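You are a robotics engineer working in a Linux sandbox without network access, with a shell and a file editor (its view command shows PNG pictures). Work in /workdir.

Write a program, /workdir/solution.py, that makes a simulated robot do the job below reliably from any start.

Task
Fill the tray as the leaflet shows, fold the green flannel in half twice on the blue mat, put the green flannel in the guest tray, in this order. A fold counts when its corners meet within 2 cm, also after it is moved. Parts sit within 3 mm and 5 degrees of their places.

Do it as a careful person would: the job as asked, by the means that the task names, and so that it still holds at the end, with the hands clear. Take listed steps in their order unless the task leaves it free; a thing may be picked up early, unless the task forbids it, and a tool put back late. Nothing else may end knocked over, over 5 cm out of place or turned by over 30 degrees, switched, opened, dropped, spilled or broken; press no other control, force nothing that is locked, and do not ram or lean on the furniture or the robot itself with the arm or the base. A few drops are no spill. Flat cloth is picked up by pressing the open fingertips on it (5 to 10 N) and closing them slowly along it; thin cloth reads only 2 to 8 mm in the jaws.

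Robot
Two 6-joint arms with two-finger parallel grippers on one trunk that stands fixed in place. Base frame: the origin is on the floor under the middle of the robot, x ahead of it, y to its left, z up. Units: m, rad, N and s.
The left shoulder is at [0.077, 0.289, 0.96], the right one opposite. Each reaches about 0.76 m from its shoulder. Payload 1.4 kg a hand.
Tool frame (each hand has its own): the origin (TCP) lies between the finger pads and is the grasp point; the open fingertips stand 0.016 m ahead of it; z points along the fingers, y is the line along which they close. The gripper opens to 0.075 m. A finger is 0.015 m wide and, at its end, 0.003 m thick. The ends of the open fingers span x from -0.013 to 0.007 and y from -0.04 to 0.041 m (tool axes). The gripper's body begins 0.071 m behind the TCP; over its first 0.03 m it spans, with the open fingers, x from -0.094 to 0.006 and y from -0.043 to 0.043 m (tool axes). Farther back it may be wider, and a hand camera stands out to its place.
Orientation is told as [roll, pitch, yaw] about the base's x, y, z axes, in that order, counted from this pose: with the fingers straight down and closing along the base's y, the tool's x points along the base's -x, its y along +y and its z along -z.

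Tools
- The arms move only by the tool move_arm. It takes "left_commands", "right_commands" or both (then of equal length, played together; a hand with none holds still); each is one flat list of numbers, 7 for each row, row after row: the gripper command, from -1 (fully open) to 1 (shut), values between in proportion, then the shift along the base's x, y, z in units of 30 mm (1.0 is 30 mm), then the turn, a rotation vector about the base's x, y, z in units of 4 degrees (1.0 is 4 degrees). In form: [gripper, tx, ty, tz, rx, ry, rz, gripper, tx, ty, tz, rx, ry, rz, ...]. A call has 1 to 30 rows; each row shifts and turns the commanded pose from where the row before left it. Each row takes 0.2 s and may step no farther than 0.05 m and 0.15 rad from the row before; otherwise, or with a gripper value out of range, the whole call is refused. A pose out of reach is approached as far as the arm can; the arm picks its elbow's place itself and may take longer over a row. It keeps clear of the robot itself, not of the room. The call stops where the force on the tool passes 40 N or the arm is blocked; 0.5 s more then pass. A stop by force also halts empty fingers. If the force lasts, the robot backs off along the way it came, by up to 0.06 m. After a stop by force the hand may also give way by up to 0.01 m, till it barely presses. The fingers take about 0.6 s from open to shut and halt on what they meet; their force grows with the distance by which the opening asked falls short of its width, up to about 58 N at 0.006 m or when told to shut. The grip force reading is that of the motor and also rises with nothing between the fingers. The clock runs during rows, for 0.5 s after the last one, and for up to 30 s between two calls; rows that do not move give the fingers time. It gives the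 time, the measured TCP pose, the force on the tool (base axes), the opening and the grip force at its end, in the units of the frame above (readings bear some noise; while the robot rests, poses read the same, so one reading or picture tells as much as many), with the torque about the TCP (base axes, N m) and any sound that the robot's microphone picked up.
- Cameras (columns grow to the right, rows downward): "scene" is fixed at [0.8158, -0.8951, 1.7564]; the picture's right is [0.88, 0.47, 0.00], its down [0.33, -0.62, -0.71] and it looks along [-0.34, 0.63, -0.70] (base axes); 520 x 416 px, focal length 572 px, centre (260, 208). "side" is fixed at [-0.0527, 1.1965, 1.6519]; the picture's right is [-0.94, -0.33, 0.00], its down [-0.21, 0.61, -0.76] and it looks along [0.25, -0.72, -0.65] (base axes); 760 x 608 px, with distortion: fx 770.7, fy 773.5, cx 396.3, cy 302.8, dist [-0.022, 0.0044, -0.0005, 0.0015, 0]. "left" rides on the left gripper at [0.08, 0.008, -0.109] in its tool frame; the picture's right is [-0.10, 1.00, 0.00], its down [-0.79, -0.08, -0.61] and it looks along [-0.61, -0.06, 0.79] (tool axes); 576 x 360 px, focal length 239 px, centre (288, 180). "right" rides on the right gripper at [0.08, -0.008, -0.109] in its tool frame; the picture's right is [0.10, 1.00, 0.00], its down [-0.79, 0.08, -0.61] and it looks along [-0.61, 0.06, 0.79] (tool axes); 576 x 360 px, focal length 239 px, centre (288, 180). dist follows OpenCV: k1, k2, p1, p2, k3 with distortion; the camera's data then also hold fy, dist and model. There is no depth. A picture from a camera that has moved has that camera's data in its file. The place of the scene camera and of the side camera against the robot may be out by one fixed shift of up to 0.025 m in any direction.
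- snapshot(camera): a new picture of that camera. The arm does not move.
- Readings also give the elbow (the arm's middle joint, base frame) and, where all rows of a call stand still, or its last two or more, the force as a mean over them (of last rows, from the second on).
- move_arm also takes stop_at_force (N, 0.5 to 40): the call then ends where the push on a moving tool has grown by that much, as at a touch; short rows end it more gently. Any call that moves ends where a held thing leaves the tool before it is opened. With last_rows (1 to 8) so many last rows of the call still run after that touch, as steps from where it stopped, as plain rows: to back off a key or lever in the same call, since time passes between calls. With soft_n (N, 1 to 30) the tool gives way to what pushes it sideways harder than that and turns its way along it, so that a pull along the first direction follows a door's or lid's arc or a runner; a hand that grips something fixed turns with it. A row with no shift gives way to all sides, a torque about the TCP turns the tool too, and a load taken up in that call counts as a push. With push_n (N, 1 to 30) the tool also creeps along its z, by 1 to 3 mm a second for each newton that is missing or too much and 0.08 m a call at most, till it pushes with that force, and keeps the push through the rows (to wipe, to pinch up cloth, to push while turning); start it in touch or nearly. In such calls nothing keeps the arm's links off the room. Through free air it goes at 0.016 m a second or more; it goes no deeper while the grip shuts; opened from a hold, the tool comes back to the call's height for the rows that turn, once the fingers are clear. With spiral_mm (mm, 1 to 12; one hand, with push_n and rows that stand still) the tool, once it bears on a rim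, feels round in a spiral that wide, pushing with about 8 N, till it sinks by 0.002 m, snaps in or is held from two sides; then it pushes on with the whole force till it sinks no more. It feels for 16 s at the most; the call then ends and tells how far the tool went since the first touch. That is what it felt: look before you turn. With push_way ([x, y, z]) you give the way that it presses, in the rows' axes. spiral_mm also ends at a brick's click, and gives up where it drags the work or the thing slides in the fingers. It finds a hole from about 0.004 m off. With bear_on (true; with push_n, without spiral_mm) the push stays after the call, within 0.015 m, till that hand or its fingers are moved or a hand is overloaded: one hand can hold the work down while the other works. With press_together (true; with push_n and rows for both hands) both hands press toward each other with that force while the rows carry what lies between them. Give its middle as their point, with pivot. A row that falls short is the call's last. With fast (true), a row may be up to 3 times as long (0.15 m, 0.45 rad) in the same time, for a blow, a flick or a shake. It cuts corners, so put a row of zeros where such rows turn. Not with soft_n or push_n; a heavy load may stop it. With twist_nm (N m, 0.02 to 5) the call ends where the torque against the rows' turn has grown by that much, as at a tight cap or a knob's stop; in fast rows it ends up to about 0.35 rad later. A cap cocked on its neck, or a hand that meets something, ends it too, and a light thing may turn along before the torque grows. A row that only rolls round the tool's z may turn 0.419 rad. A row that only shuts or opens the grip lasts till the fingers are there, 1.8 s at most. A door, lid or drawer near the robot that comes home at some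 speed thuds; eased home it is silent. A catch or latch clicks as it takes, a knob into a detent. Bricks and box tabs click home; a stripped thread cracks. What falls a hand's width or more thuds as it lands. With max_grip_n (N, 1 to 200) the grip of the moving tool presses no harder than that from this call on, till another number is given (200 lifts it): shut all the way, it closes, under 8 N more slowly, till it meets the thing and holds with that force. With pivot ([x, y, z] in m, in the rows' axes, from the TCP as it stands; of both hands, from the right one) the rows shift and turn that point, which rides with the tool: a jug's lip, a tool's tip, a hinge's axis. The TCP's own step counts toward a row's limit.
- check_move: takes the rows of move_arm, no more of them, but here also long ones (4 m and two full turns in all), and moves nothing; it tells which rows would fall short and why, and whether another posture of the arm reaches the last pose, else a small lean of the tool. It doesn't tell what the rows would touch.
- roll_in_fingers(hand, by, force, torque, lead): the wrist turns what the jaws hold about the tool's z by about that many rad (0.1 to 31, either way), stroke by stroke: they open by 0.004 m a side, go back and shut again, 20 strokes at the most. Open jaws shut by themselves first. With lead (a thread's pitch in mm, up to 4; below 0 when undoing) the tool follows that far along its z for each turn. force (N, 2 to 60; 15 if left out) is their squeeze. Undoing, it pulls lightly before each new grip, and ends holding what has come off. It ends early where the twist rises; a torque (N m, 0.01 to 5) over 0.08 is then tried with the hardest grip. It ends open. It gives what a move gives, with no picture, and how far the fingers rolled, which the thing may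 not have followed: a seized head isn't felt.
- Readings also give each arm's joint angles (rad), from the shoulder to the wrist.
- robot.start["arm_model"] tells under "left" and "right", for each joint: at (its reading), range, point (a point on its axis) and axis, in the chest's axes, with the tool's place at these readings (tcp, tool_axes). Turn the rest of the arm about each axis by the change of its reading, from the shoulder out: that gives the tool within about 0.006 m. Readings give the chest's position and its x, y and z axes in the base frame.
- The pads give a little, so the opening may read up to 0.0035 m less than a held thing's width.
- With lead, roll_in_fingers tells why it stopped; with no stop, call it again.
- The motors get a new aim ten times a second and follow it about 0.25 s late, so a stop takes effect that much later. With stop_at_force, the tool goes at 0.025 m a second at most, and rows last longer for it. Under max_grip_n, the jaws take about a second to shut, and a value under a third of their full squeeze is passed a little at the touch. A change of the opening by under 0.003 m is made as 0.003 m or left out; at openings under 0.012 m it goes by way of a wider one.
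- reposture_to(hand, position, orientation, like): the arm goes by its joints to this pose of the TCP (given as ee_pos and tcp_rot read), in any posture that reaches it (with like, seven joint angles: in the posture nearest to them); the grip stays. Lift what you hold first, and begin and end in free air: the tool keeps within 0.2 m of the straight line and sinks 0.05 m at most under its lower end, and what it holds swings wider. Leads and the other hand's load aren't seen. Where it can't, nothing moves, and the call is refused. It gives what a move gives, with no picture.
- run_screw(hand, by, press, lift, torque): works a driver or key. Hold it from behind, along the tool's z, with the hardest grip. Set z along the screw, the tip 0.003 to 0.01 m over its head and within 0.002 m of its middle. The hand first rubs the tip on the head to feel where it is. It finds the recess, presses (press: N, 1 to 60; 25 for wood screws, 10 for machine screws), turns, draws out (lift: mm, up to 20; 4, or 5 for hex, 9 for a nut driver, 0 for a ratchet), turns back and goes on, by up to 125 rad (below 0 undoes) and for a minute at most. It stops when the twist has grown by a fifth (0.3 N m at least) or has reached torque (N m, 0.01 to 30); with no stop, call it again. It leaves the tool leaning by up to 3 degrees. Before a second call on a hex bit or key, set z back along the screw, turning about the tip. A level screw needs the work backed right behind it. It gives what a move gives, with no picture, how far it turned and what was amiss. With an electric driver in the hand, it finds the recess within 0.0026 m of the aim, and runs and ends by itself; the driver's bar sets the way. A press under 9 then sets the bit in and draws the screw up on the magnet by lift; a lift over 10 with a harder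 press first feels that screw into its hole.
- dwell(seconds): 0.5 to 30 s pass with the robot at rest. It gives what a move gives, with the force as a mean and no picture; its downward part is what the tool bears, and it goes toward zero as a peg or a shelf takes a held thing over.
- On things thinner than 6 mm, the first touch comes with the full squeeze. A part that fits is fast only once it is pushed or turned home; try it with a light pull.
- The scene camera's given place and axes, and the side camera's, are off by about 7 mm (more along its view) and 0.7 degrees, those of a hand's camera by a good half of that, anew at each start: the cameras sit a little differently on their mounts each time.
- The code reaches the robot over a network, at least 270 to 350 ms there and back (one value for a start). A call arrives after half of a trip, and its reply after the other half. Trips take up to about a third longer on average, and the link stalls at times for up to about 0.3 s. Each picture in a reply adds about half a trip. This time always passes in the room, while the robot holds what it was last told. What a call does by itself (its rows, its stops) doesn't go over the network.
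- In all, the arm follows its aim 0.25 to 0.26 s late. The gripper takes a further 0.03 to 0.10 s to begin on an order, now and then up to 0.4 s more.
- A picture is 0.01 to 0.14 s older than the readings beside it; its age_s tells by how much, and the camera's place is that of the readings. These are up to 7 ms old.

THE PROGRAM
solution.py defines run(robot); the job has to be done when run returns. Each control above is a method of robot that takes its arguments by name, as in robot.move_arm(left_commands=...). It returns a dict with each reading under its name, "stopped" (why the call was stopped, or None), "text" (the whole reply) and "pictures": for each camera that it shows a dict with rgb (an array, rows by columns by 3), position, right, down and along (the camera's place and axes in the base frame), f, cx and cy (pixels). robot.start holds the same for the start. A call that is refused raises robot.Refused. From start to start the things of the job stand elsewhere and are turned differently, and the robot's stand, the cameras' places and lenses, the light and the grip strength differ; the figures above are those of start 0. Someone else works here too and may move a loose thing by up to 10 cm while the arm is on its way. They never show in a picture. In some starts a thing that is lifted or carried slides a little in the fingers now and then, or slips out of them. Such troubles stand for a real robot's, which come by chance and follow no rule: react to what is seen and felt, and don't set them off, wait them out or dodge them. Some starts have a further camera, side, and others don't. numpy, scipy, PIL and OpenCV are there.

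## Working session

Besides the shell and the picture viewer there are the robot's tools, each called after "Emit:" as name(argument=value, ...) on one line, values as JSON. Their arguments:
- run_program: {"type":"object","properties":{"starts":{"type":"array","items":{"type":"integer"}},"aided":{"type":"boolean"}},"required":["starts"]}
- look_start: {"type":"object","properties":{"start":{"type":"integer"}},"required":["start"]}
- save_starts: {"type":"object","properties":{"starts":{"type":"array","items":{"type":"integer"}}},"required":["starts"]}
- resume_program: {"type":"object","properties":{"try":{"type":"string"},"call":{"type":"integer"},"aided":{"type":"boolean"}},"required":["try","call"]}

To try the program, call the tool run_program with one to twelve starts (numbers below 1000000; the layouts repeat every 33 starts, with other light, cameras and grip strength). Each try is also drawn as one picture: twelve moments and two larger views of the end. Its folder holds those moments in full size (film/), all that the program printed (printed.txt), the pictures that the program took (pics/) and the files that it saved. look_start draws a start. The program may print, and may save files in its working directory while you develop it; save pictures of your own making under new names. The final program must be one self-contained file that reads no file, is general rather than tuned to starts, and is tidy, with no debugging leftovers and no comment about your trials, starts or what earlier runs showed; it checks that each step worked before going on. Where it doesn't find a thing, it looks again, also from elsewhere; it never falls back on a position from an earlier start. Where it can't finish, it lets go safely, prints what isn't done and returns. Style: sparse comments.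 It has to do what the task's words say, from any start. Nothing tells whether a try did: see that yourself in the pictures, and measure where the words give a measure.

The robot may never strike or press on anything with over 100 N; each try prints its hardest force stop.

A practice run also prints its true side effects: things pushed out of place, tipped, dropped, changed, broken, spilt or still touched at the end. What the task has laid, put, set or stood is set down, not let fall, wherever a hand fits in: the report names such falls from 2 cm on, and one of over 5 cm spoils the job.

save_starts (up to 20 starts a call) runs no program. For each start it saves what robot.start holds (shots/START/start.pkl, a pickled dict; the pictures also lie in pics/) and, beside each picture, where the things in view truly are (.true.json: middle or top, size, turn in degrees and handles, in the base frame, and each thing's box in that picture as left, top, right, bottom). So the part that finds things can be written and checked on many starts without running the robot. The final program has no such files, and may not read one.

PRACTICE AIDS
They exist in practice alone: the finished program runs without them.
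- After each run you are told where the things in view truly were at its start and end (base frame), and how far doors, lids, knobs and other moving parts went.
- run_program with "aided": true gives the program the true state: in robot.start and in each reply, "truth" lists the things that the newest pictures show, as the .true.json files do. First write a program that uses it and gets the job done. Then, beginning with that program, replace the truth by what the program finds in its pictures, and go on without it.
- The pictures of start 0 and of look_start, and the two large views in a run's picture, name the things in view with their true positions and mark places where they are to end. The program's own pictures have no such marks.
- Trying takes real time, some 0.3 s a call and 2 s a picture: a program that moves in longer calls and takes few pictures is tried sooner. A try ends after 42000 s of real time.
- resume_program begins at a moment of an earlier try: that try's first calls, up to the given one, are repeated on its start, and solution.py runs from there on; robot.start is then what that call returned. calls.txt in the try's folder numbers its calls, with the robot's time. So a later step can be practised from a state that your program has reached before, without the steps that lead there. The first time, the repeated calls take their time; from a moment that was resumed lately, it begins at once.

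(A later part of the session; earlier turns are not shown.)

```bash
cd /workdir; cat src/fill.py src/main.py
```

```text
# ---------------------------------------------------------------- filling the tray

ABOVE_PARTS = TABLE + 0.085
# Where to look for parts: the hand, the place relative to the tray, the hand's spin.
LOOKOUTS = (('right', (-0.14, -0.19), 0), ('right', (-0.15, -0.33), 0), ('right', (-0.02, -0.23), 0), ('right', (0.06, -0.2), 1),
            ('right', (0.06, -0.25), -1), ('right', (0.21, -0.2), 0))
ELSEWHERE = (('right', (-0.16, -0.27), 1), ('right', (-0.16, -0.27), -1), ('right', (0.02, -0.34), 0), ('right', (0.2, -0.32), 0),
             ('right', (0.1, -0.12), 0), ('right', (-0.08, -0.05), 0), ('left', (-0.1, -0.05), 0), ('left', (0.08, -0.05), 0),
             ('left', (0.2, 0.06), 0), ('left', (-0.05, 0.18), 0))


class Filler:
    def __init__(self, rig):
        self.rig = rig
        self.tray = Fixtures(rig.world)
        self.parts = kit(self.tray)

    # ---- finding

    def screens(self, part):
        return [self.tray] + [thing for thing in self.rig.things if thing is not part]

    def set_down(self, part, pose):
        on_tray = floor_at(pose[0][:2], self.rig.world.tray) > TABLE
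        part.put(pose, self.tray if on_tray else None)
        if part not in self.rig.things:
            self.rig.things.append(part)

    def accept(self, part, fit):
        self.set_down(part, fit.pose)
        part.yaw_doubt = np.hypot(np.sqrt(fit.spread[5, 5]), 0.005)

    def forget(self, part):
        part.base, part.seated = None, False
        self.rig.things = [thing for thing in self.rig.things if thing is not part]

    def refit(self, part, views, shift=0.003, least=FOUND):
        """Follow a resting part over a short way; None if it is out of sight."""
        fit = Fit(part.shape, part.pose, views, resting_doubt(part.shape, part.pose, shift, part.yaw_doubt), self.screens(part))
        note('refit', self, part, fit)
        if fit.merit > least:
            self.accept(part, fit)
        return bool(fit.merit > least) if fit.seen > 0.4 or fit.merit > least else None

    def examine(self, target, first=None, count=2):
        """Close views of a place from several sides."""
        rig, views = self.rig, []
        for arm in sorted(rig.arms.values(), key=lambda arm: (arm is not first, norm(target - arm_base(arm.hand)))):
            for side in (1, -1):
                for swerve, distance in itertools.product((0.8, 0.55, 0.3, 0.1), (0.19, 0.23, 0.28, 0.34)):
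                    with contextlib.suppress(Trouble):
                        views.append(rig.inspect(arm, target, distance, (0.1, 0.85), (side * swerve,)))
                        break
            rig.park(arm)
            if len(views) >= count:
                break
        return views

    def survey(self, lookouts=LOOKOUTS):
        """Find the parts that are not yet in their places."""
        rig, views = self.rig, []
        for hand, places in itertools.groupby(lookouts, key=lambda lookout: lookout[0]):
            for _, offset, spin in places:
                with contextlib.suppress(Trouble):
                    views.append(rig.inspect(rig.arms[hand], carry(self.tray.pose, at(offset, 0.02)), 0.31, spin=spin))
            rig.park(rig.arms[hand])
        loose = sorted((part for part in self.parts if not part.seated), key=lambda part: part.shape in (POT, TUBE, LID))
        for part in loose:
            if part in rig.things and self.refit(part, views) is False:
                self.forget(part)
        for search in (self.glance_for, self.search_for):
            for part in loose:
                if part not in rig.things:
                    search(part, views, self.free_spots(part, 0.12 if lookouts is LOOKOUTS else 0.27))

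    def free_spots(self, part, leftmost):
        """Where the part may be; among the tray's recesses, which look like the lid, only once it has been lifted."""
        rig = self.rig
        xy = rig.world.tray[:2] + np.mgrid[-0.27:0.33:0.003, -0.42:leftmost:0.003].reshape(2, -1).T
        spots = np.c_[xy, floor_at(xy, rig.world.tray)]
        rooms = [thing.distance(spots + 0.005 * UP) - 0.005 for thing in rig.things] + [leaflet_distance(spots, rig.world.tray) + 0.02]
        return spots[(np.min(rooms, 0) > 0) & (part.lifted | (spots[:, 2] < TABLE + TRAY_HIGH))]

    def glance_for(self, part, views, spots):
        fit = first_sure(standing_fits(part.shape, views, spots, self.screens(part)))
        note('found', self, part, fit)
        if fit.merit > SURE:
            self.accept(part, fit)

    def search_for(self, part, views, spots):
        """Look for a part in any attitude, and take a closer look at what seems to be it."""
        shape, screens = part.shape, self.screens(part)
        seats = [shifted(part.seat, rise * UP) for rise in (0, 0.007)] if part.host is self.tray or part.host.seated else []
        for closer in range(3):
            by_seat = (Fit(shape, seat, views, free_doubt(shape, seat, 0.005, 0.2), screens, (9, 7, 5, 4, 3, 3)) for seat in seats)
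            fit = first_sure(itertools.chain(standing_fits(shape, views, spots, screens), by_seat, fallen_fits(shape, views, spots, screens)))
            if fit.merit < SURE:
                others = (shifted(fit.pose, rise * UP) for rise in (0, -0.012, 0.012))
                fit = first_sure(itertools.chain([fit], (Fit(shape, p, views, free_doubt(shape, p, 0.008, 0.2), screens, (9, 7, 5, 4, 3, 3)) for p in others)))
            note('searched', self, part, fit)
            if closer and fit.merit > FOUND:
                return self.accept(part, fit)
            if closer == 2 or fit.merit < 0.08:
                return None
            views = views + self.examine(carry(fit.pose, shape.middle))

    # ---- moving

    def steer(self, arm, offset, goal):
        """Move the aim by what a frame on the tool misses of its goal, never far from the hand; gives what it misses then."""
        miss = gap(goal, compose(arm.pose, offset))
        step = np.where(np.abs(miss) > [0.004, 0.004, 0.004, 0.03, 0.03, 0.03], 1.0, 0.8) * miss
        aim = compose(nudged(compose(arm.aimed(), offset), step), invert(offset))
        lead = aim[0] - arm.pose[0]
        aim = shifted(aim, np.clip(lead, [-0.014, -0.014, -0.022], [0.014, 0.014, 0.03]) - lead)
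        if not self.rig.line(arm, aim, pace=0.012, rest=1):
            raise Trouble(f'the {arm.hand} hand was stopped')
        return gap(goal, compose(arm.pose, offset))

    def aloft(self, arm, tool, least, opening=None):
        """The lowest pose over this one from which the hand can travel."""
        best = (-1.0, None)
        for rise in np.arange(least, least + 0.16, 0.015):
            pose = arm.leaning(shifted(tool, rise * UP), most=0.3, margin=0.02)
            if pose:
                room = self.rig.clearance(arm, [arm.joints_for(pose)], opening)
                best = max(best, (room, pose), key=lambda pair: pair[0])
                if room > 0.018:
                    break
        if best[1] is None:
            raise Trouble(f'the {arm.hand} arm has no room to rise')
        return best[1]

    def rise(self, arm, least=0.02):
        tool = arm.pose
        self.rig.line(arm, shifted(tool, least * UP), self.aloft(arm, tool, least + 0.01), pace=0.018)

    def close_in(self, part, move):
        """Bring the open fingers down around the part, watching it all the way."""
        rig, arm = self.rig, move.arm
        twin, offset = compose(invert(part.pose), move.start), invert(move.hold)
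        closing = move.start[1] @ move.hold[1][:, 1]
        upward = unit(UP - closing * closing[2])

        def goal(rise):
            return shifted(compose(part.pose, twin), rise * upward)

        rig.travel(arm, self.aloft(arm, compose(move.start, move.hold), 0.05, move.grip.wide), move.grip.wide)
        view = rig.look(arm)
        moved = [other for other in self.parts if other in rig.things and not other.seated and self.refit(other, [view], 0.002, FOLLOWED) is False]
        if moved and part.alarms < 2:
            part.alarms += 1
            raise Trouble(f'the {moved[0].name} has been moved')
        over = part.top - carry(move.start, move.grip.point)[2] + 0.02
        rig.line(arm, compose(goal(over + 0.012), move.hold), pace=0.02)
        for rises in ((over,), (over / 2, 0.006)):
            for rise in rises:
                self.steer(arm, offset, goal(rise))
            if self.refit(part, [rig.look(arm)], 0.0011, FOLLOWED) is False:
                raise Trouble(f'the {part.name} has been moved')
        for _ in range(7):
            miss = self.steer(arm, offset, goal(0))
            note('close in', self, part, miss)
            if norm(miss[:2]) < 0.0013 and abs(miss[2]) < 0.0012:
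                break
        if norm(miss[:3]) > 0.005:
            raise Trouble(f'the fingers do not get around the {part.name}')
        return compose(part.pose, twin)

    def take(self, part, move):
        rig, arm, shape = self.rig, move.arm, part.shape
        move.start = start = self.close_in(part, move)
        part.lifted = True
        rig.jaws(arm, 0, max_grip_n=part.squeeze)
        rig.send({arm.hand: [arm.aim] * 2})
        note('shut', self, part, arm.opening - move.grip.width)
        if not max(move.grip.width - 0.007, 0.0003) < arm.opening < move.grip.width + 0.004:
            raise Trouble(f'the {part.name} is not in the fingers')
        view = rig.look(arm)
        pad, closing = carry(start, move.grip.point), arm.pose[1][:, 1]
        spin = rz(gap(arm.pose, compose(start, move.hold))[5] * (has_fallen(start) or not shape.is_round))
        guess = pad + closing * (closing @ (arm.pose[0] - pad)) + spin @ (start[0] - pad), spin @ start[1]
        fit = Fit(shape, guess, [view], resting_doubt(shape, guess, 0.0006, 0.015), self.screens(part), (4, 3, 2, 2))
        note('gripped', self, part, fit)
        part.put(fit.pose if fit.merit > FOLLOWED else guess, arm)
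        rig.lowest = TABLE
        self.note_load(part, arm)
        self.rise(arm, 0.02 + part.sunk * (norm(start[0] - part.seat[0]) < 0.02 if part.host is self.tray else 0))
        self.watch_hold(part, move)

    def note_load(self, part, arm):
        outline = carry(part.local, np.vstack([part.shape.points[::5], part.shape.points[::5] * [1, 1, 0.5]]))
        arm.load = np.c_[outline, np.zeros(len(outline))]

    def holds(self, move):
        return move.arm.grip > 0.99 and move.arm.opening > min(move.grip.width / 10, 0.002)

    def watch_hold(self, part, move):
        """See how the part sits in the fingers: as before, swivelled, or slid."""
        arm, shape = move.arm, part.shape
        if not self.holds(move):
            raise Trouble(f'the {part.name} has slipped out of the fingers')
        view, screens = self.rig.look(arm), self.screens(part)
        if view.tray_met is not None and view.tray_met < 0.15:
            self.rig.world.tray_may_move(0.012)
            view = self.rig.look(arm)
        pad, closing = carry(arm.pose, PAD * UP), arm.pose[1][:, 1]
        level, sag = unit(cross(closing, UP)), 0.04 if move.grip.width < 0.006 else 0.008

        def fitted(guess, slide, pivot, rock):
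            twists = [np.r_[way, 0, 0, 0] for way in (slide * UP, 0.4 * slide * level, 0.0003 * closing)]
            twists += [np.r_[cross(way, guess[0] - pad), way] for way in (pivot * closing, rock * level, 0.006 * UP)]
            return Fit(shape, guess, [view], np.transpose(twists) @ twists, screens, (9, 6, 4, 3, 2, 2)[3 * (pivot < 0.01):])

        fits = [fitted(part.pose, *doubts) for doubts in ((0.0003, 0.006, 0.006), (0.0004, 0.06, sag), (0.005, 0.08, sag))]
        if max(fit.met for fit in fits) < 0.35:
            swung = [(pad + turn(a * closing) @ (part.pose[0] - pad), turn(a * closing) @ part.pose[1]) for a in np.arange(-0.6, 0.61, 0.05)]
            slides = np.array([a * level - b * UP for a in np.arange(-0.008, 0.0081, 0.001) for b in np.arange(0, 0.03, 0.001)])
            fits.append(fitted(best_of(shape, [view], swung, slides, screens)[0], 0.002, 0.03, sag))
        fit = fits[np.argmax([fit.met - handicap for fit, handicap in zip(fits, (0, 0.1, 0.2, 0.3))])]
        note('held', self, part, fit, fits)
        if fit.merit > FOLLOWED:
            part.put(fit.pose, arm)
            self.note_load(part, arm)

    def lower(self, part, move):
        """Bring the held part down into its place; true if it got there. Fingers stay above the rim of a pot or dish."""
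        rig, arm = self.rig, move.arm
        twin, sunk = compose(invert(part.seat), move.goal) if move.seats else None, part.sunk * move.seats
        closing = move.goal[1] @ move.hold[1][:, 1]
        ways = np.array([cross(closing, UP), closing])

        def goal(rise, aside=0):
            return shifted(compose(part.seat, twin) if move.seats else move.goal, rise * UP + aside - move.grip.slip @ ways)

        def to(rise, aside=0):
            return self.steer(arm, part.local, goal(rise, aside))

        def settle(rises, aside=0):
            for rise in rises:
                miss = to(rise, aside)
                note('over', self, part, rise, miss)
                if rise <= rises[-1] + 0.001 and norm(miss[:2]) < 0.0006 and abs(miss[2]) < 0.003:
                    break

        rig.travel(arm, self.aloft(arm, compose(goal(0), invert(part.local)), sunk + 0.035), pace=0.025)
        self.watch_hold(part, move)
        for aside in 0.002 * np.array([(0, 0), (1, 0), (-1, 0), (0, 1), (0, -1)]) @ ways:
            rig.line(arm, compose(goal(sunk + 0.028), invert(part.local)), pace=0.018)
            for rise in (0.02, 0.013):
                to(sunk + rise)
            self.watch_hold(part, move)
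            fingers = moved_balls(compose(goal(0), invert(part.local)), hand_balls(arm.hand, JAW))
            short = max(0.0, goal(sunk)[0][2] - fingers[:, 2].min() + 0.0025) * (move.seats and part.host is not self.tray)
            settle(sunk + np.array([0.008, 0.005, 0.003, 0.002, 0.002, 0.002]), aside)
            for rise in np.r_[np.arange(sunk - 0.003, short + 0.002, -0.006), [short] * 4]:
                miss = to(rise, aside)
                lag = (arm.pose[0] - arm.aimed()[0])[2]
                note('in', self, part, rise, miss, lag)
                if lag > 0.017 or rise == short and miss[2] > -0.0007:
                    break
            if short and lag < 0.017:
                settle([short] * 6)
            if rise - miss[2] < max(short + 0.003, sunk - 0.005) or not move.seats:
                return True
            rig.line(arm, shifted(arm.pose, (sunk + 0.015) * UP), pace=0.018)
        return False

    def release(self, part, move):
        rig, arm = self.rig, move.arm
        note('letting go', self, part, gap(part.pose, move.goal))
        lag = (arm.pose[0] - arm.aimed()[0])[2]
        if lag > 0.01:
            rig.line(arm, shifted(arm.aimed(), (lag - 0.007) * UP))
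        rig.jaws(arm, arm.opening + move.grip.play + 0.001, 3)
        rig.send({arm.hand: [arm.aim] * 2})
        arm.load = np.zeros((0, 4))
        self.set_down(part, move.rest)
        part.yaw_doubt += 0.03
        rig.world.tray_may_move(0.0007)
        rig.lowest = ABOVE_PARTS
        self.rise(arm, max(part.top - arm.pose[0][2] + 0.025, 0.02))

    def check(self, part, views):
        """See whether the part sits in its place."""
        shape, screens = part.shape, self.screens(part)
        seat = min(part.copies(part.seat), key=lambda pose: norm(gap(pose, part.pose)))
        free = Fit(shape, seat, views, free_doubt(shape, seat, 0.004, 0.12), screens, (9, 6, 4, 3, 2, 2))
        upright = nudged(seat, gap(free.pose, seat) * [1, 1, 0, 0, 0, 1])
        home = max((Fit(shape, pose, views, resting_doubt(shape, pose, 0.002, 0.2), screens) for pose in (seat, upright)), key=lambda fit: fit.met)
        fit = free if free.met > home.met + 0.1 else home
        off = gap(fit.pose, seat)
        note('check', self, part, fit, off, [home, free])
        if fit.merit < FOLLOWED:
            self.forget(part)
            return
        self.accept(part, fit)
        aside, patience = norm(off[:2]) / 0.003, 1
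        if shape is SOAP:
            # Nothing centres the soap: it has to suit both the dish and the dish's recess.
            aside, patience = norm(off[:2] + np.outer((-1, 1), gap(part.host.pose, part.host.seat)[:2])).max() / 0.0021, 3
        leeway = (3 if shape is CANDLE else 1) * (1 + 0.15 * max(part.placings - patience, 0))
        errors = aside, off[2] / 0.0028, tilt_of(fit.pose) / 0.06, off[5] / 0.05 * (not shape.is_round)
        part.seated = np.abs(errors).max() < leeway
        if part.seated:
            self.set_down(part, between(seat, nudged(seat, gap(home.pose, seat) * [1, 1, 0, 0, 0, 1]), 0.5))

    def put_back(self, part, move):
        """After a mishap: set down what is still held, and get the hand out of the way."""
        rig, arm = self.rig, move.arm
        if part.base is arm and self.holds(move):
            move.goal, move.rest, move.seats = move.start, move.start, False
            with contextlib.suppress(Trouble):
                self.lower(part, move)
                self.release(part, move)
        if part.base is arm and self.holds(move):
            below = carry(part.pose, part.shape.points)
            drop = (below[:, 2] - floor_at(below[:, :2], rig.world.tray)).min()
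            rig.line(arm, shifted(arm.pose, -drop * UP), pace=0.01, stop_at_force=12)
        if arm.grip > 0.99:
            rig.jaws(arm, min(arm.opening + 0.014, JAW), 3)
        if part.base is arm:
            self.forget(part)
        arm.load, rig.lowest = np.zeros((0, 4)), ABOVE_PARTS
        self.rise(arm)
        rig.park(arm)

    def shift(self, part, move):
        """Carry out one lift; true if it went as planned."""
        try:
            self.take(part, move)
            if not self.lower(part, move):
                raise Trouble(f'the {part.name} does not go in')
            self.release(part, move)
        except Trouble as trouble:
            note('trouble', self, part, trouble)
            self.put_back(part, move)
            self.rig.find_tray()
            self.survey()
            return False
        part.placings += move.seats
        if not move.seats:
            self.rig.park(move.arm)
        return True

    def seat(self, part):
        """Get one part into its place, whatever has become of it on the way."""
        rig, wary, arm = self.rig, True, None
        for _ in range(14):
            for lookouts in (LOOKOUTS, ELSEWHERE, LOOKOUTS + ELSEWHERE):
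                if part not in rig.things:
                    self.survey(lookouts)
            if part not in rig.things:
                return
            middle = carry(part.pose, part.shape.middle)
            if norm(part.pose[0] - part.seat[0]) < 0.012:
                self.check(part, self.examine(middle, arm, 2 if part.shape.is_round else 3))
            elif not part.shape.is_round:
                part.yaw_doubt = 0.1
                if self.refit(part, self.examine(middle, None, 3 if part.shape is TUBE else 2)) is False:
                    self.forget(part)
            if part.seated:
                return
            if part not in rig.things:
                continue
            fallen = has_fallen(part.pose)
            move = Planner(rig, part).first_move(wary)
            note('plan', self, part, move)
            if move is None:
                if not self.make_room(part):
                    return
            elif self.shift(part, move):
                wary, arm = fallen or move.seats, move.arm
            else:
                wary = True

    def make_room(self, part):
        """Take the nearest loose neighbour to the bay."""
        loose = [thing for thing in self.rig.things if thing is not part and not thing.seated and thing.base is None]
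        for other in sorted(loose, key=lambda thing: norm(thing.pose[0] - part.pose[0]))[:3]:
            move = Planner(self.rig, other).to_stop(other.pose)
            if move and norm(other.pose[0] - part.pose[0]) < 0.15:
                self.shift(other, move)
                return True
        return False

    def review(self):
        """Look once more at all that has been seated and is not covered."""
        views = [view for y in (0.04, -0.04) for view in self.examine(carry(self.tray.pose, at((0.11, y), 0.05)))]
        for part in self.parts:
            if part.seated and part.shape not in (CANDLE, POT, DISH):
                fit = Fit(part.shape, part.pose, views, resting_doubt(part.shape, part.pose, 0.002, 0.05), self.screens(part))
                note('review', self, part, fit, gap(fit.pose, part.seat))
                if fit.seen > 0.4 and (fit.merit < FOLLOWED or norm(gap(fit.pose, part.pose)[:2]) > 0.003):
                    part.seated = False

    def fill(self):
        """Seat the parts in the leaflet's order; of its first four, those behind the tray go first."""
        self.rig.lowest, self.rig.heap = ABOVE_PARTS, 0.05
        for part in self.parts:
            if not part.seated:
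                self.forget(part)
        self.survey()
        behind = [part for part in self.parts[:4] if part in self.rig.things and carry(invert(self.tray.pose), part.pose[0])[1] > -0.14]
        for round_ in range(2):
            if round_:
                self.review()
            for part in behind + [part for part in self.parts if part not in behind]:
                if not part.seated:
                    note('next', self, part)
                    self.seat(part)
                if not round_ and not part.seated and (part not in self.rig.things or norm(part.pose[0] - part.seat[0]) > 0.012):
                    raise Trouble(f'the {part.name} could not be put in its place')


# ---------------------------------------------------------------- the job

def clear_hands(rig):
    """Set down what is still held, and take the hands out of the way."""
    for arm in rig.arms.values():
        with contextlib.suppress(Trouble):
            if arm.grip > 0.99:
                tip = tip_of(arm.pose)
                rig.line(arm, shifted(arm.pose, (floor_at(tip[:2], rig.world.tray) + 0.02 - tip[2]) * UP), pace=0.01, stop_at_force=12)
                rig.jaws(arm, min(arm.opening + 0.02, JAW), 3)
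        arm.load = np.zeros((0, 4))
        with contextlib.suppress(Trouble):
            rig.park(arm)


def fill_tray(rig):
    """Gives the names of the parts that were not seen to sit in their places, and whether all are in the tray at least."""
    filler = Filler(rig)
    for _ in range(3):
        try:
            filler.fill()
            return [part.name for part in filler.parts if not part.seated], True
        except Exception as trouble:
            print(f'Tray: {trouble}.')
            note('trouble', filler, filler.parts[0], trouble)
            clear_hands(rig)
    return [part.name for part in filler.parts if not part.seated], False


def do_job(rig, undone):
    get_bearings(rig)
    amiss, filled = fill_tray(rig)
    undone[:1] = [f'the {name} is not in its place' for name in amiss]
    if not filled:
        return
    rig.lowest, rig.heap = TABLE, 0.0
    rig.send({hand: [arm.aim] for hand, arm in rig.arms.items()}, max_grip_n=200)
    flannel = Flannel(rig)
    if flannel.fold_and_stow():
        undone[-2:] = ["the flannel's corners may be over 2 cm apart"] * int(min(flannel.chances.values()) < 0.6)


def run(robot):
    rig = Rig(robot)
    undone = ['the tray is not filled', 'the flannel is not folded', 'the flannel is not in the tray']
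    try:
        do_job(rig, undone)
    except Exception as trouble:
        print(f'Stopped: {trouble}.')
    if rig.world:
        clear_hands(rig)
    print('Not done: ' + '; '.join(undone) + '.' if undone else 'Done.')
```

```bash
cd /workdir; cat src/parts.py src/plan.py
```

```text
# ---------------------------------------------------------------- seeing the parts

SURE, FOUND, FOLLOWED = 0.5, 0.38, 0.16

# Two ends of a stretch of log(green/red), log(green/blue), and its width.
COLOURS = {'green': (0.26, 0.45, 0.38, 0.48, 0.16), 'orange': (-0.45, 0.5, -0.57, 1.0, 0.07), 'pink': (-0.52, 0.03, -0.35, -0.06, 0.1),
           'white': (-0.03, 0.07, -0.11, 0.13, 0.055), 'teal': (0.12, -0.02, 0.42, -0.07, 0.055), 'lilac': (-0.19, -0.25, -0.16, -0.2, 0.08),
           'red': (-1.0, 0.35, -0.75, 0.1, 0.2), 'bamboo': (-0.23, 0.4, -0.38, 0.8, 0.05), 'blue': (0.1, -0.13, 0.4, -0.3, 0.09)}


def likeness(hues, colour):
    *ends, width = COLOURS[colour]
    a, b = np.float32(ends).reshape(2, 2)
    share = np.clip((hues - a) @ (b - a) / ((b - a) @ (b - a)), 0, 1)
    return np.clip(2 - norm(hues - a - share[..., None] * (b - a)) / width * 1.3, 0, 1)


def likeness_in_shade(hues, colour, labelled=False):
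    """The same for a part that may lie in the hand's warm shadow, or wear a white label."""
    both = np.stack([hues, hues - np.float32([-0.08, 0.11])])
    return np.maximum(likeness(both, colour), labelled * 0.7 * likeness(both, 'white')).max(0)


def ring(z, a, b=None, r=None):
    """A circle, an ellipse, or with r an oblong with round corners; given in mm."""
    angles = (np.arange(40) + 0.5) * np.pi / 20
    way, half = np.c_[np.cos(angles), np.sin(angles)], np.array([a, a if b is None else b])
    return np.c_[way * half if r is None else np.sign(way) * (half - r) + r * way, np.full(40, z)] / 1000


class Piece:
    """A convex piece of a part, spanned by rings."""

    def __init__(self, colour, *rings):
        self.colour = colour
        self.points = np.vstack([ring(*r) for r in rings])
        self.planes = np.unique(ConvexHull(self.points).equations.round(5), axis=0)
        low, high = self.points.min(0), self.points.max(0)
        self.middle, self.half = (low + high) / 2, (high - low) / 2
        self.rounding = rings[1][3] / 1000 if len(rings[1]) > 3 else self.half[:2].min()
        shares = np.random.default_rng(0).uniform(0, 1, (24, 2))
        sides = ring(*rings[0])[::5].repeat(3, 0), ring(*rings[-1])[::5].repeat(3, 0)
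        self.core = (sides[0] + (0.15 + 0.7 * shares[:, :1]) * (sides[1] - sides[0])) * np.c_[0.8 * np.sqrt(shares[:, [1, 1]]), np.ones(24)]

    def crossed(self, points, eye, margin=0.0005):
        room, rate = points @ self.planes[:, :3].T + self.planes[:, 3] + margin, (eye - points) @ self.planes[:, :3].T
        share = -room / np.where(rate == 0, 1e-12, rate)
        return np.where(rate < 0, share, 0).max(1) < np.where(rate >= 0, share, 1).min(1)

    def distance(self, points):
        d = np.abs(points - self.middle) - self.half
        flat = d[..., :2] + self.rounding
        d = np.stack([norm(np.maximum(flat, 0)) + np.minimum(flat.max(-1), 0) - self.rounding, d[..., 2]], -1)
        return norm(np.maximum(d, 0)) + np.minimum(d.max(-1), 0)


class Shape:
    def __init__(self, pieces, rims=(), mouth=None, is_round=True, labelled=False):
        self.pieces, self.is_round, self.labelled = pieces, is_round, labelled
        self.rims = [ring(*r) for r in rims] + ([ring(*mouth)] if mouth else [])
        self.mouth = mouth and Piece(None, (mouth[0] - 0.1, *mouth[1:]), (mouth[0] + 2, *mouth[1:]))
        self.points = np.vstack([piece.points for piece in pieces])
        self.height, self.radius = self.points[:, 2].max(), norm(self.points[:, :2]).max()
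        self.middle = self.height / 2 * UP

    def hides(self, points, eye):
        hidden = np.any([piece.crossed(points, eye) for piece in self.pieces], 0)
        return hidden & ~self.mouth.crossed(points, eye, 0.0) if self.mouth else hidden

    def contour(self, view, camera):
        """Points on its outlines and rims, their outward picture normals, and the piece of each (-1 on a rim)."""
        rows = []
        for k, points in list(enumerate(piece.points for piece in self.pieces)) + [(-1, rim) for rim in self.rims]:
            uv = view.project(points, camera)
            order = cv2.convexHull(uv.astype(np.float32), returnPoints=False)[:, 0]
            loop = np.c_[points, uv][np.r_[order, order[0]]]
            sides = np.diff(loop, axis=0)
            ends = np.cumsum(norm(sides[:, 3:]))
            marks = np.linspace(0, ends[-1], int(np.clip(ends[-1] / 2.5, 8, 120)), endpoint=False)
            i = np.searchsorted(ends, marks, 'right')
            spots = loop[i + 1] - sides[i] * ((ends[i] - marks) / norm(sides[i, 3:]))[:, None]
            normals = unit(np.roll(spots[:, 3:], -1, 0) - np.roll(spots[:, 3:], 1, 0))[:, ::-1] * [1, -1]
            keep = (normals * unit(sides[i, 3:])[:, ::-1] * [1, -1]).sum(1) > 0.9
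            if k < 0:
                keep &= np.any([piece.crossed(spots[:, :3], 2 * spots[:, :3] - camera[0], 0.0012) for piece in self.pieces], 0)
            rows.append(np.c_[spots[:, :3], normals, np.full(len(i), k)][keep])
        rows = np.vstack(rows)
        rows = rows[~np.any([piece.crossed(rows[:, :3], camera[0]) for piece in self.pieces], 0)]
        return rows[:, :3], rows[:, 3:5], rows[:, 5].astype(int)


def bottle(colour):
    return Shape([Piece(colour, (0, 13.5), (1.5, 14.9), (59.5, 14.9), (63.3, 13.7), (66.4, 10.3)),
                  Piece(colour, (66.4, 10.3), (81.3, 10.3), (81.9, 9.7))], labelled=True)


TUBE = Shape([Piece('blue', (0, 11.4), (20, 11.9)), Piece('white', (20, 11.6), (28, 11.8, 11.5), (44, 12.3, 8.6), (63, 13.1, 4.7), (83, 0.1)),
              Piece('white', (21, 1), (63, 13.1, 4.7), (84, 14.1, 0.4))], is_round=False)
DISH = Shape([Piece('teal', (0, 37.2, 25.2, 6), (10, 39, 27, 8), (16.6, 39, 27, 8), (17.5, 38.2, 26.2, 7.2))],
             mouth=(17.2, 35.8, 23.8, 4.5), is_round=False)
SOAP = Shape([Piece('lilac', (0, 24.2, 13.2, 1), (4.8, 29, 18, 6.5), (1.4, 27.6, 16.6, 5), (20.4, 27.6, 16.6, 5), (17, 29, 18, 6.5),
                    (21.8, 24.2, 13.2, 1))], is_round=False)
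POT = Shape([Piece('white', (0, 24), (44.5, 24.1), (44.8, 23.8))], [(44.5, 24.1)], mouth=(44.6, 21.2))
CANDLE = Shape([Piece('red', (0, 17.4), (26.2, 18.9))], [(26.2, 18.9)])
CANDLE.pieces[0].core[::2, 2] = CANDLE.height  # in the pot only its top shows
LID = Shape([Piece('bamboo', (0, 20), (5.9, 20)), Piece('bamboo', (5.9, 24), (11.6, 24)),
             Piece('bamboo', (11.6, 7.6), (25.8, 7.6), (26.8, 6.6))], [(11.6, 24)])


class Fixtures:
    """The tray, as what parts rest on, and it and the robot's base plate as they block the view."""

    def __init__(self, world):
        self.world = world

    @property
    def pose(self):
        return flat_pose(self.world.tray)

    def hides(self, points, eye):
        def at_height(z):
            return points + np.clip((z - points[:, 2:]) / np.maximum(eye[2] - points[:, 2:], 1e-3), 0, 1) * (eye - points)

        by_plate = np.any([box_distance(at_height(z), *PLATE) < 0.006 for z in (0.845, 0.895)], 0)
        return by_plate | (tray_distance(at_height(TABLE + TRAY_HIGH - 0.001), self.world.tray) < -0.0005)


class Thing:
    """A shape somewhere: in the room, or riding on the tray or in a hand."""

    def __init__(self, name, shape):
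        self.name, self.shape = name, shape
        self.base = self.local = None

    def put(self, pose, base=None):
        self.base, self.local = base, compose(invert(base.pose), pose) if base else pose

    @property
    def pose(self):
        return compose(self.base.pose, self.local) if self.base else self.local

    def solids(self):
        return [carry(self.pose, piece.points[::2]) for piece in self.shape.pieces]

    def distance(self, points):
        local = carry(invert(self.pose), points)
        return np.min([piece.distance(local) for piece in self.shape.pieces], 0)

    def hides(self, points, eye):
        back = invert(self.pose)
        points, eye = carry(back, points), carry(back, eye)
        if norm(cross(self.shape.middle - eye, unit(points - eye))).min(initial=1) > np.hypot(self.shape.radius, self.shape.height / 2):
            return np.zeros(len(points), bool)
        return self.shape.hides(points, eye)


class Sight:
    """What one view shows of a shape at about a pose."""

    def __init__(self, view, shape, pose, screens):
        self.view, self.shape = view, shape
        points, normals, pieces = shape.contour(view, compose(invert(pose), view.pose))
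        self.full = len(points)
        shown = self.shown(carry(pose, points), screens)
        self.points, self.normals, self.pieces = points[shown], normals[shown], pieces[shown]

    def shown(self, points, screens):
        view = self.view
        shown = view.sees(view.project(points), 4) & (view.local(points)[:, 2] > 0.03)
        for screen in screens:
            shown &= ~screen.hides(points, view.pose[0])
        return shown

    def find(self, pose, reach):
        """The likeliest edge across each point."""
        view, uv, rows = self.view, self.view.project(carry(pose, self.points)), np.arange(len(self.points))
        profiles, offsets = across(view.colour, uv, self.normals, reach + 2)
        level = ndimage.gaussian_filter1d(profiles, 6, axis=1)
        rise = rises(profiles) / norm(level)[..., None]
        strength = np.sqrt(np.maximum(9 * (rise ** 2).sum(-1) - 8 * (rise * unit(level)).sum(-1) ** 2, 0))
        hues = sample(view.hues, uv[:, None] + offsets[:, None] * self.normals[:, None])
        own = np.ones_like(strength)
        for k, piece in enumerate(self.shape.pieces):
            own[self.pieces == k] = likeness_in_shade(hues[self.pieces == k], piece.colour, self.shape.labelled and k == 0)
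        fitting = 0.15 + np.roll(own, 9, 1) * (1 - 0.5 * np.roll(own, -9, 1))
        crests = (strength == ndimage.maximum_filter1d(strength, 5, axis=1)) & (np.abs(offsets) <= reach) & (strength > 0.025)
        merit = crests * np.sqrt(np.minimum(strength, 0.25)) * fitting * np.exp(-(offsets / reach) ** 2)
        i = np.clip(merit.argmax(1), 1, len(offsets) - 2)
        a, b, c = (strength[rows, i + k] for k in (-1, 0, 1))
        self.found = uv + self.normals * (offsets[i] + 0.2 + 0.125 * np.clip((a - c) / np.minimum(a - 2 * b + c, -1e-9), -1, 1))[:, None]
        self.trust = crests[rows, i] * np.minimum(b / 0.08, 1) * np.minimum(2 * fitting[rows, i], 1)

    def misfit(self, pose):
        points = carry(pose, self.points)
        pull = self.view.pull(points, self.normals)
        return ((self.found - self.view.project(points)) * self.normals).sum(1), np.c_[pull, cross(points - pose[0], pull)]


class Fit:
    """A shape's pose, drawn from a guess to the edges in the views; the doubt is the spread of its twist."""

    def __init__(self, shape, guess, views, doubt, screens=(), reaches=(6, 4, 3, 2, 2)):
        info, twist, self.pose = np.linalg.inv(doubt), np.zeros(6), guess
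        self.met, self.colour, self.seen, self.sights = 0.0, 0.0, 0.0, []
        for reach in reaches:
            sights = [s for s in (Sight(view, shape, self.pose, screens) for view in views) if len(s.points) > max(10, 0.2 * s.full)]
            if not sights:
                return
            for sight in sights:
                sight.find(self.pose, reach)
            trust = np.concatenate([sight.trust for sight in sights])
            for scale in (reach / 2, reach / 3, reach / 4):
                miss, J = map(np.concatenate, zip(*(sight.misfit(self.pose) for sight in sights)))
                weight = trust * edge_weights(miss, scale)
                twist = twist + np.linalg.solve(J.T * weight @ J + info, J.T @ (weight * miss) - info @ twist)
                self.pose = nudged(guess, twist)
        self.sights, self.spread = sights, np.linalg.inv(J.T * weight @ J + info)
        self.seen = sum(len(sight.points) / sight.full for sight in sights)
        self.met = np.mean(trust * np.exp(-(miss / 1.0) ** 2))
        shades = []
        for sight, piece in itertools.product(sights, shape.pieces):
            core = carry(self.pose, piece.core)
            hues = sample(sight.view.hues, sight.view.project(core))[sight.shown(core, screens)]
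            shades += [np.max([likeness_in_shade(hues, p.colour, shape.labelled and piece is shape.pieces[0]) for p in shape.pieces], 0)]
        self.colour = np.concatenate(shades + [[0]]).mean()

    @property
    def merit(self):
        return self.met * self.colour * min(1.0, 0.5 + self.seen)


def tilt_of(pose):
    return np.arccos(min(1.0, pose[1][2, 2]))


def resting_doubt(shape, pose, shift, yaw):
    return np.diag([shift, shift, 0.001, 0.003, 0.003, 1e-4 if shape.is_round and tilt_of(pose) < 0.05 else yaw]) ** 2


def free_doubt(shape, pose, shift, swing):
    """The doubt of a part that may be shifted, and swung about its middle, in any way."""
    axes = pose[1].T * [[swing], [swing], [1e-4 if shape.is_round else swing]]
    twists = np.vstack([np.eye(3, 6) * shift, np.c_[cross(axes, -pose[1] @ shape.middle), axes]])
    return twists.T @ twists


def likeness_map(view, colour):
    if colour not in view.maps:
        view.maps[colour] = likeness(view.hues, colour).astype(np.float32)
    return view.maps[colour]


def grain_of(view):
    """For each pixel the direction of its edge as a doubled angle, short where there is none."""
    if 'grain' not in view.maps:
        logs = np.log(view.colour)
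        g = slopes(np.dstack([logs.mean(2), 2 * (logs - logs.mean(2, keepdims=True))]), 0.8)
        gx, gy = g[..., :4], g[..., 4:]
        tensor = cv2.GaussianBlur(np.dstack([(gx * gx - gy * gy).sum(2), 2 * (gx * gy).sum(2), (gx * gx + gy * gy).sum(2)]), (0, 0), 0.7)
        view.maps['grain'] = tensor[..., :2] / (tensor[..., 2:] + np.float32(0.02 ** 2))
    return view.maps['grain']


def along_grain(view, uv, normals):
    nx, ny = np.moveaxis(normals, -1, 0)
    return (sample(grain_of(view), uv) * np.stack([nx * nx - ny * ny, 2 * nx * ny], -1)).sum(-1)


def likely_spots(shape, views, spots, screens):
    """The spots where the views best show the shape's colours and rims, the likeliest first."""
    total, count = np.zeros(len(spots)), np.zeros(len(spots))
    around = ring(1000 * shape.height, 1000 * shape.radius + 6)[::5]
    for view in views:
        maps = {piece.colour: likeness_map(view, piece.colour) for piece in shape.pieces}
        middles = spots + shape.middle
        shown = view.sees(view.project(middles), 6) & (view.local(middles)[:, 2] > 0.05)
        for screen in screens:
            shown[shown] = ~screen.hides(middles[shown], view.pose[0])
        count[shown] += 1
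        shown &= np.max([sample(cv2.dilate(m, np.ones((7, 7))), view.project(middles)) for m in maps.values()], 0) > 0.3
        if not shown.any():
            continue

        def pixels(points):
            return view.project(spots[shown, None] + points)

        total[shown] += np.mean([sample(maps[p.colour], pixels(p.core[::3] * [0.7, 0.7, 1])).mean(1) for p in shape.pieces], 0)
        total[shown] -= 0.4 * sample(maps[shape.pieces[-1].colour], pixels(around)).mean(1)
        for rim in shape.rims[:shape.is_round]:
            uv = pixels(rim[::2])
            total[shown] += 2 * along_grain(view, uv, unit(np.roll(uv, 1, 1) - np.roll(uv, -1, 1))[..., ::-1] * [1, -1]).mean(1)
    score = total / (count + 0.7)
    for _ in range(4):
        best = spots[score.argmax()]
        yield best
        score[norm(spots - best) < 0.015] = -1


def best_of(shape, views, poses, shifts, screens):
    """These poses, each shifted so that its contour runs best along the views' edges, the best first."""
    scores = np.zeros((len(poses), len(shifts)))
    for score, pose in zip(scores, poses):
        count = 10
        for sight in (Sight(view, shape, pose, screens) for view in views):
            if len(sight.points) > 10:
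                every = max(2, len(sight.points) // 50)
                normals = sight.normals[::every]
                uv = sight.view.project(carry(pose, sight.points[::every]) + shifts[:, None])
                score += along_grain(sight.view, uv, normals).sum(1)
                for k, piece in enumerate(shape.pieces):
                    own = sight.pieces[::every] == k
                    if own.any():
                        score += 0.5 * sample(likeness_map(sight.view, piece.colour), uv[:, own] - 3 * normals[own]).sum(1)
                count += uv.shape[1]
        score /= count
    return [shifted(poses[k], shifts[scores[k].argmax()]) for k in np.argsort(-scores.max(1))]


def square_of(reach, step):
    return np.array([(x, y, 0) for x, y in itertools.product(np.arange(-reach, reach + 1e-6, step), repeat=2)])


def resting(shape, spot, R):
    """The pose with this attitude whose middle is over the spot and whose lowest point is level with it."""
    return at(spot[:2] - (R @ shape.middle)[:2], spot[2] - (shape.points @ R[2]).min()), R


def standing_fits(shape, views, spots, screens):
    for spot in likely_spots(shape, views, spots, screens):
        yaws = (0.0,) if shape.is_round else np.arange(15) * np.pi / 15
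        guess = best_of(shape, views, [(spot, rz(yaw)) for yaw in yaws], square_of(0.012, 0.0015), screens)[0]
        yield Fit(shape, guess, views, resting_doubt(shape, guess, 0.003, 0.15), screens, (4, 3, 3, 3))


def fallen_fits(shape, views, spots, screens):
    lump = Shape([Piece(shape.pieces[0].colour, (4, 8), (22, 8))])
    tilts, rolls = np.radians([20, 50, 75, 90, 100, 130]), (0.0, np.pi / 2)[:2 - shape.is_round]
    attitudes = [rz(yaw) @ ry(tilt) @ rz(roll) for yaw in np.arange(30) * np.pi / 15 for tilt in tilts for roll in rolls]
    for spot in likely_spots(lump, views, spots, screens):
        near = sorted(views, key=lambda view: norm(view.pose[0] - spot) + (not view.sees(view.project(spot + 0.015 * UP), 20)))[:3]
        for guess in best_of(shape, near, [resting(shape, spot, R) for R in attitudes], square_of(0.008 + shape.height / 3, 0.002), screens)[:4]:
            yield Fit(shape, guess, views, free_doubt(shape, guess, 0.004, 0.15), screens, (6, 5, 4, 3, 3))


def first_sure(fits):
    """The first fit that leaves no doubt, or else the best."""
    best = None
    for fit in fits:
        best = fit if best is None or fit.merit > best.merit else best
        if best.merit > SURE:
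            break
    return best


# ---------------------------------------------------------------- choosing grips

PAD = 0.008
IN_BAY = [(-0.037, 0), (-0.012, 0.04), (-0.012, -0.04), (-0.087, 0)]
BESIDE_TRAY = [(x, y) for x in (-0.08, 0.0, 0.08) for y in (-0.19, -0.28)]


class Grip:
    """A way to hold a part: the pads' point on it (mm), the hand's heading, the width, how far to open to let go, and how it slips then."""

    def __init__(self, point, heading, width, play=10, cost=0.0, seats=True, pad=PAD, spare=18, slip=(0, 0)):
        self.point, self.heading, self.width, self.play = np.array(point) / 1000, heading, width / 1000, play / 1000
        self.cost, self.seats, self.pad, self.slip = cost, seats, pad, np.array(slip) / 1000
        self.wide = min(self.width + spare / 1000, JAW)

    def hold(self, lean):
        """The tool's pose in the part's frame."""
        R = tool_rot(self.heading, lean)
        return self.point - self.pad * R[:, 2], R


class Part(Thing):
    """A thing with its place on its host: the point in the host's frame, and how deep it is sunk there."""

    def __init__(self, name, shape, grips, squeeze, host, place, sunk):
        super().__init__(name, shape)
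        self.grips, self.squeeze, self.host, self.place, self.sunk = grips, squeeze, host, np.array(place), sunk
        self.lifted = self.seated = False
        self.placings, self.alarms, self.yaw_doubt = 0, 0, 0.1

    @property
    def seat(self):
        return compose(self.host.pose, (self.place, rz(np.pi / 2 * isinstance(self.host, Fixtures))))

    @property
    def top(self):
        return carry(self.pose, self.shape.points)[:, 2].max()

    def copies(self, pose):
        """The poses that look the same; a lying tube may also roll a little in the grip."""
        count = 24 if self.shape.is_round else 2
        rolls = (0.0, -0.15, 0.15) if self.shape is TUBE and has_fallen(pose) else (0.0,)
        return [(pose[0], pose[1] @ rz(2 * np.pi * k / count + roll)) for k in range(count) for roll in rolls]


def kit(tray):
    """The parts in the leaflet's order."""
    square = np.pi / 2
    by_body = [Grip((0, 0, 49), 0, 29.8), Grip((0, 0, 76), 0, 20.6, cost=0.3), Grip((0, 0, 45), 0, 29.8, cost=0.4, seats=False, pad=0.011, spare=9)]
    parts = [Part(f'{colour} bottle', bottle(colour), by_body, 25, tray, at(hole, HOLE_FLOOR), TRAY_HIGH - HOLE_FLOOR)
             for colour, (hole, _) in zip(('green', 'orange', 'pink'), HOLES)]
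    grips = [Grip((0, 0, 56), square, 24.5), Grip((0, 0, 52), 0, 16), Grip((0, 0, 70), square, 26, cost=0.3), Grip((0, 0, 68), 0, 11, cost=0.3),
             Grip((0, 0, 15), square, 23.4, cost=0.1, seats=False), Grip((0, 0, 48), square, 24.5, cost=0.2, seats=False, pad=0.0135, spare=10)]
    tube = Part('toothpaste', TUBE, grips, 20, tray, at(HOLES[3][0], TUBE_FLOOR), TRAY_HIGH - TUBE_FLOOR)
    pot = Part('pot', POT, [Grip((0, 0, 34), 0, 48)], 25, tray, at(POT_SEAT, POT_FLOOR), TRAY_HIGH - POT_FLOOR)
    grips = [Grip((0, 0, 16), 0, 54, 7, seats=False), Grip((37.5, 0, 19.6), square, 3, 11, 0.2), Grip((-37.5, 0, 19.6), square, 3, 11, 0.2),
             Grip((0, 25.5, 19.6), 0, 3, 11, 0.2), Grip((0, -25.5, 19.6), 0, 3, 11, 0.2)]
    dish = Part('dish', DISH, grips, 40, tray, at(DISH_SEAT, DISH_FLOOR), TRAY_HIGH - DISH_FLOOR)
    candle = Part('candle', CANDLE, [Grip((0, 0, 27), 0, 37.6)], 15, pot, (0, 0, 0.005), 0.04)
    grips = [Grip((0, 0, 18), square, 58, 5, slip=(-0.7, 0.6)), Grip((0, 0, 18), 0, 36, 5, 0.1),
             Grip((0, 0, 24), square, 58, 5, 0.4, slip=(0.9, 0)), Grip((0, 0, 24), 0, 36, 5, 0.4)]
    soap = Part('soap', SOAP, grips, 15, dish, (0, 0, 0.0045), 0.013)
    lid = Part('lid', LID, [Grip((0, 0, 24), 0, 15.2)], 20, pot, (0, 0, 0.0389), 0.0059)
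    return parts + [tube, pot, dish, candle, soap, lid]


def has_fallen(pose):
    return bool(tilt_of(pose) > 0.55)


def tipped(shape, pose, spin):
    """The pose, tipped by a rotation vector over its lowest edge."""
    offsets = shape.points @ pose[1].T
    edge = offsets[(offsets @ turn(spin)[2]).argmin()]
    return pose[0] + edge - turn(spin) @ edge, turn(spin) @ pose[1]


class Move:
    """One lift: which arm holds the part how, the copies of its pose at both ends, and how well that suits."""

    def __init__(self, arm, grip, lean, start, goal, merit, seats):
        self.arm, self.grip, self.lean, self.hold = arm, grip, lean, grip.hold(lean)
        self.start, self.goal, self.merit, self.seats = start, goal, merit, seats
        self.rest = goal


class Planner:
    def __init__(self, rig, part):
        self.rig, self.part = rig, part
        leans = range(-22, 24) if has_fallen(part.pose) else range(-6, 12)
        self.ways = list(itertools.product(rig.arms.values(), part.grips, np.array(leans) / 10))
        self.margin = -0.001 if has_fallen(part.pose) else 0.002
        self.known = {}

    def ease(self, arm, tool, opening, taking):
        """From 0 to 1: how freely the hand can come straight down to this pose."""
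        rig, part = self.rig, self.part
        if slack(ik(arm.hand, tool)) < -0.15:
            return 0.0
        qs = [arm.joints_for(shifted(tool, z * UP)) for z in (0, 0.007, 0.03, 0.06)]
        loose = min(min(map(slack, qs[:3])) - 0.04, slack(qs[3]) - 0.01) / 0.1
        if loose <= 0 or rig.clearance(arm, qs[:1], opening, TABLE, (part, part.host), False) < self.margin:
            return 0.0
        if taking and rig.clearance(arm, qs[:1], opening, TABLE, (part,), False) < 0:
            return 0.0
        room = (rig.clearance(arm, qs[1:], opening, TABLE, (part, part.host), False) - self.margin) / 0.009
        sight = carry(tool, np.linspace([0.08, 0, -0.109], [0, 0, PAD], 12))
        hidden = taking and any(thing.distance(sight).min() < 0.002 for thing in rig.things if thing not in (part, part.host))
        return max(0.0, min(loose, room, 1.0)) * (0.6 if hidden else 1.0)

    def choices(self, way, pose):
        """The pose's copies with the most that each could be worth, the best first."""
        key = way, pose[0].tobytes(), pose[1].tobytes()
            arm, grip, lean = way
            hold, choices = grip.hold(lean), [(0.0, None)]
            for copy_ in self.part.copies(pose):
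                p, R = compose(copy_, hold)
                twist, slant = abs(wrap(bearing(R[:, 1]) - np.pi / 2 - facing(arm.hand, p))), np.arctan2(-R[2, 0], -R[2, 2])
                if twist < 2.2 and abs(R[2, 1]) < 0.45 and -1.2 < slant < 1.4:
                    choices.append(((1 - 0.1 * twist - abs(R[2, 1])) * (1 - grip.cost - 0.3 * abs(slant - 0.3)), copy_))
            self.known[key] = sorted(choices, key=lambda choice: -choice[0])

    def best_copy(self, way, pose, taking):
        key = way, pose[0].tobytes(), pose[1].tobytes(), taking
            arm, grip, lean = way
            best = 0.0, None
            for most, copy_ in self.choices(way, pose):
                if most > best[0]:
                    ease = self.ease(arm, compose(copy_, grip.hold(lean)), grip.wide if taking else grip.width + grip.play, taking)
                    best = max(best, (most * ease, copy_), key=lambda pair: pair[0])
            self.known[key] = best

    def move(self, start, goal, seats, least=0.0):
        """The best single lift between two poses, if it is better than that. A squat part may be left to tip upright."""
        best = None
        may_tip = has_fallen(start) and not has_fallen(goal) and self.part.shape.height < 0.05
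        for way in sorted(self.ways, key=lambda way: -self.choices(way, start)[0][0]):
            arm, grip, lean = way
            for spared in np.sign(lean) * np.array([0.0, 0.2, 0.4] if may_tip else [0.0]):
                eased = arm, grip, lean - spared
                if seats and not grip.seats or self.choices(way, start)[0][0] <= least or self.choices(eased, goal)[0][0] <= least:
                    continue
                ease, first = self.best_copy(way, start, True)
                other, last = self.best_copy(eased, goal, False) if ease > least else (0.0, None)
                if min(ease, other) * (1 - abs(spared)) > least:
                    least = min(ease, other) * (1 - abs(spared))
                    best = Move(*way, first, last, least, seats)
                    best.goal = tipped(self.part.shape, last, spared * compose(last, best.hold)[1][:, 1])
        return best

    def stops(self, attitude):
        """Poses in the tray's bay, for a fallen part also beside the tray, where it can be set down to be taken anew."""
        shape, tray = self.part.shape, self.rig.world.tray
        yaws = np.arange(12) * np.pi / 6 if attitude[2, 2] < 1 else np.arange(1 if shape.is_round else 8) * np.pi / 8
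        for offset, yaw in itertools.product(IN_BAY + BESIDE_TRAY * has_fallen(self.part.pose), yaws):
            xy = carry(flat_pose(tray), at(offset, 0))[:2]
            stop = resting(shape, at(xy, floor_at(xy, tray)), rz(yaw) @ attitude)
            outline = carry(stop, shape.points[::3])
            if all(thing.distance(outline).min() > 0.02 for thing in self.rig.things if thing is not self.part):
                yield stop

    def to_stop(self, start, least=0.0):
        best = None
        for stop in self.stops(np.eye(3)):
            best = self.move(start, stop, False, best.merit + 0.02 if best else least) or best
        return best

    def onward(self, start, least=0.0):
        """The lift to the seat; for a fallen part, the one that stands it up."""
        return self.to_stop(start, least) if has_fallen(start) else self.move(start, self.part.seat, True, least)

    def first_move(self, wary=True):
        """That lift, or else one to a stop from where it goes better."""
        start = self.part.pose
        best = self.onward(start)
        if best and (best.merit > (0.15 if has_fallen(start) else 0.35) or not wary):
            return best
        least = 1.6 * best.merit if best else 0.0
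        for stop in self.stops(start[1] if has_fallen(start) else np.eye(3)):
            there = self.move(start, stop, False, least)
            onward = there and self.onward(stop, least)
            if onward:
                best, least = there, min(there.merit, onward.merit) + 0.02
        return best
```

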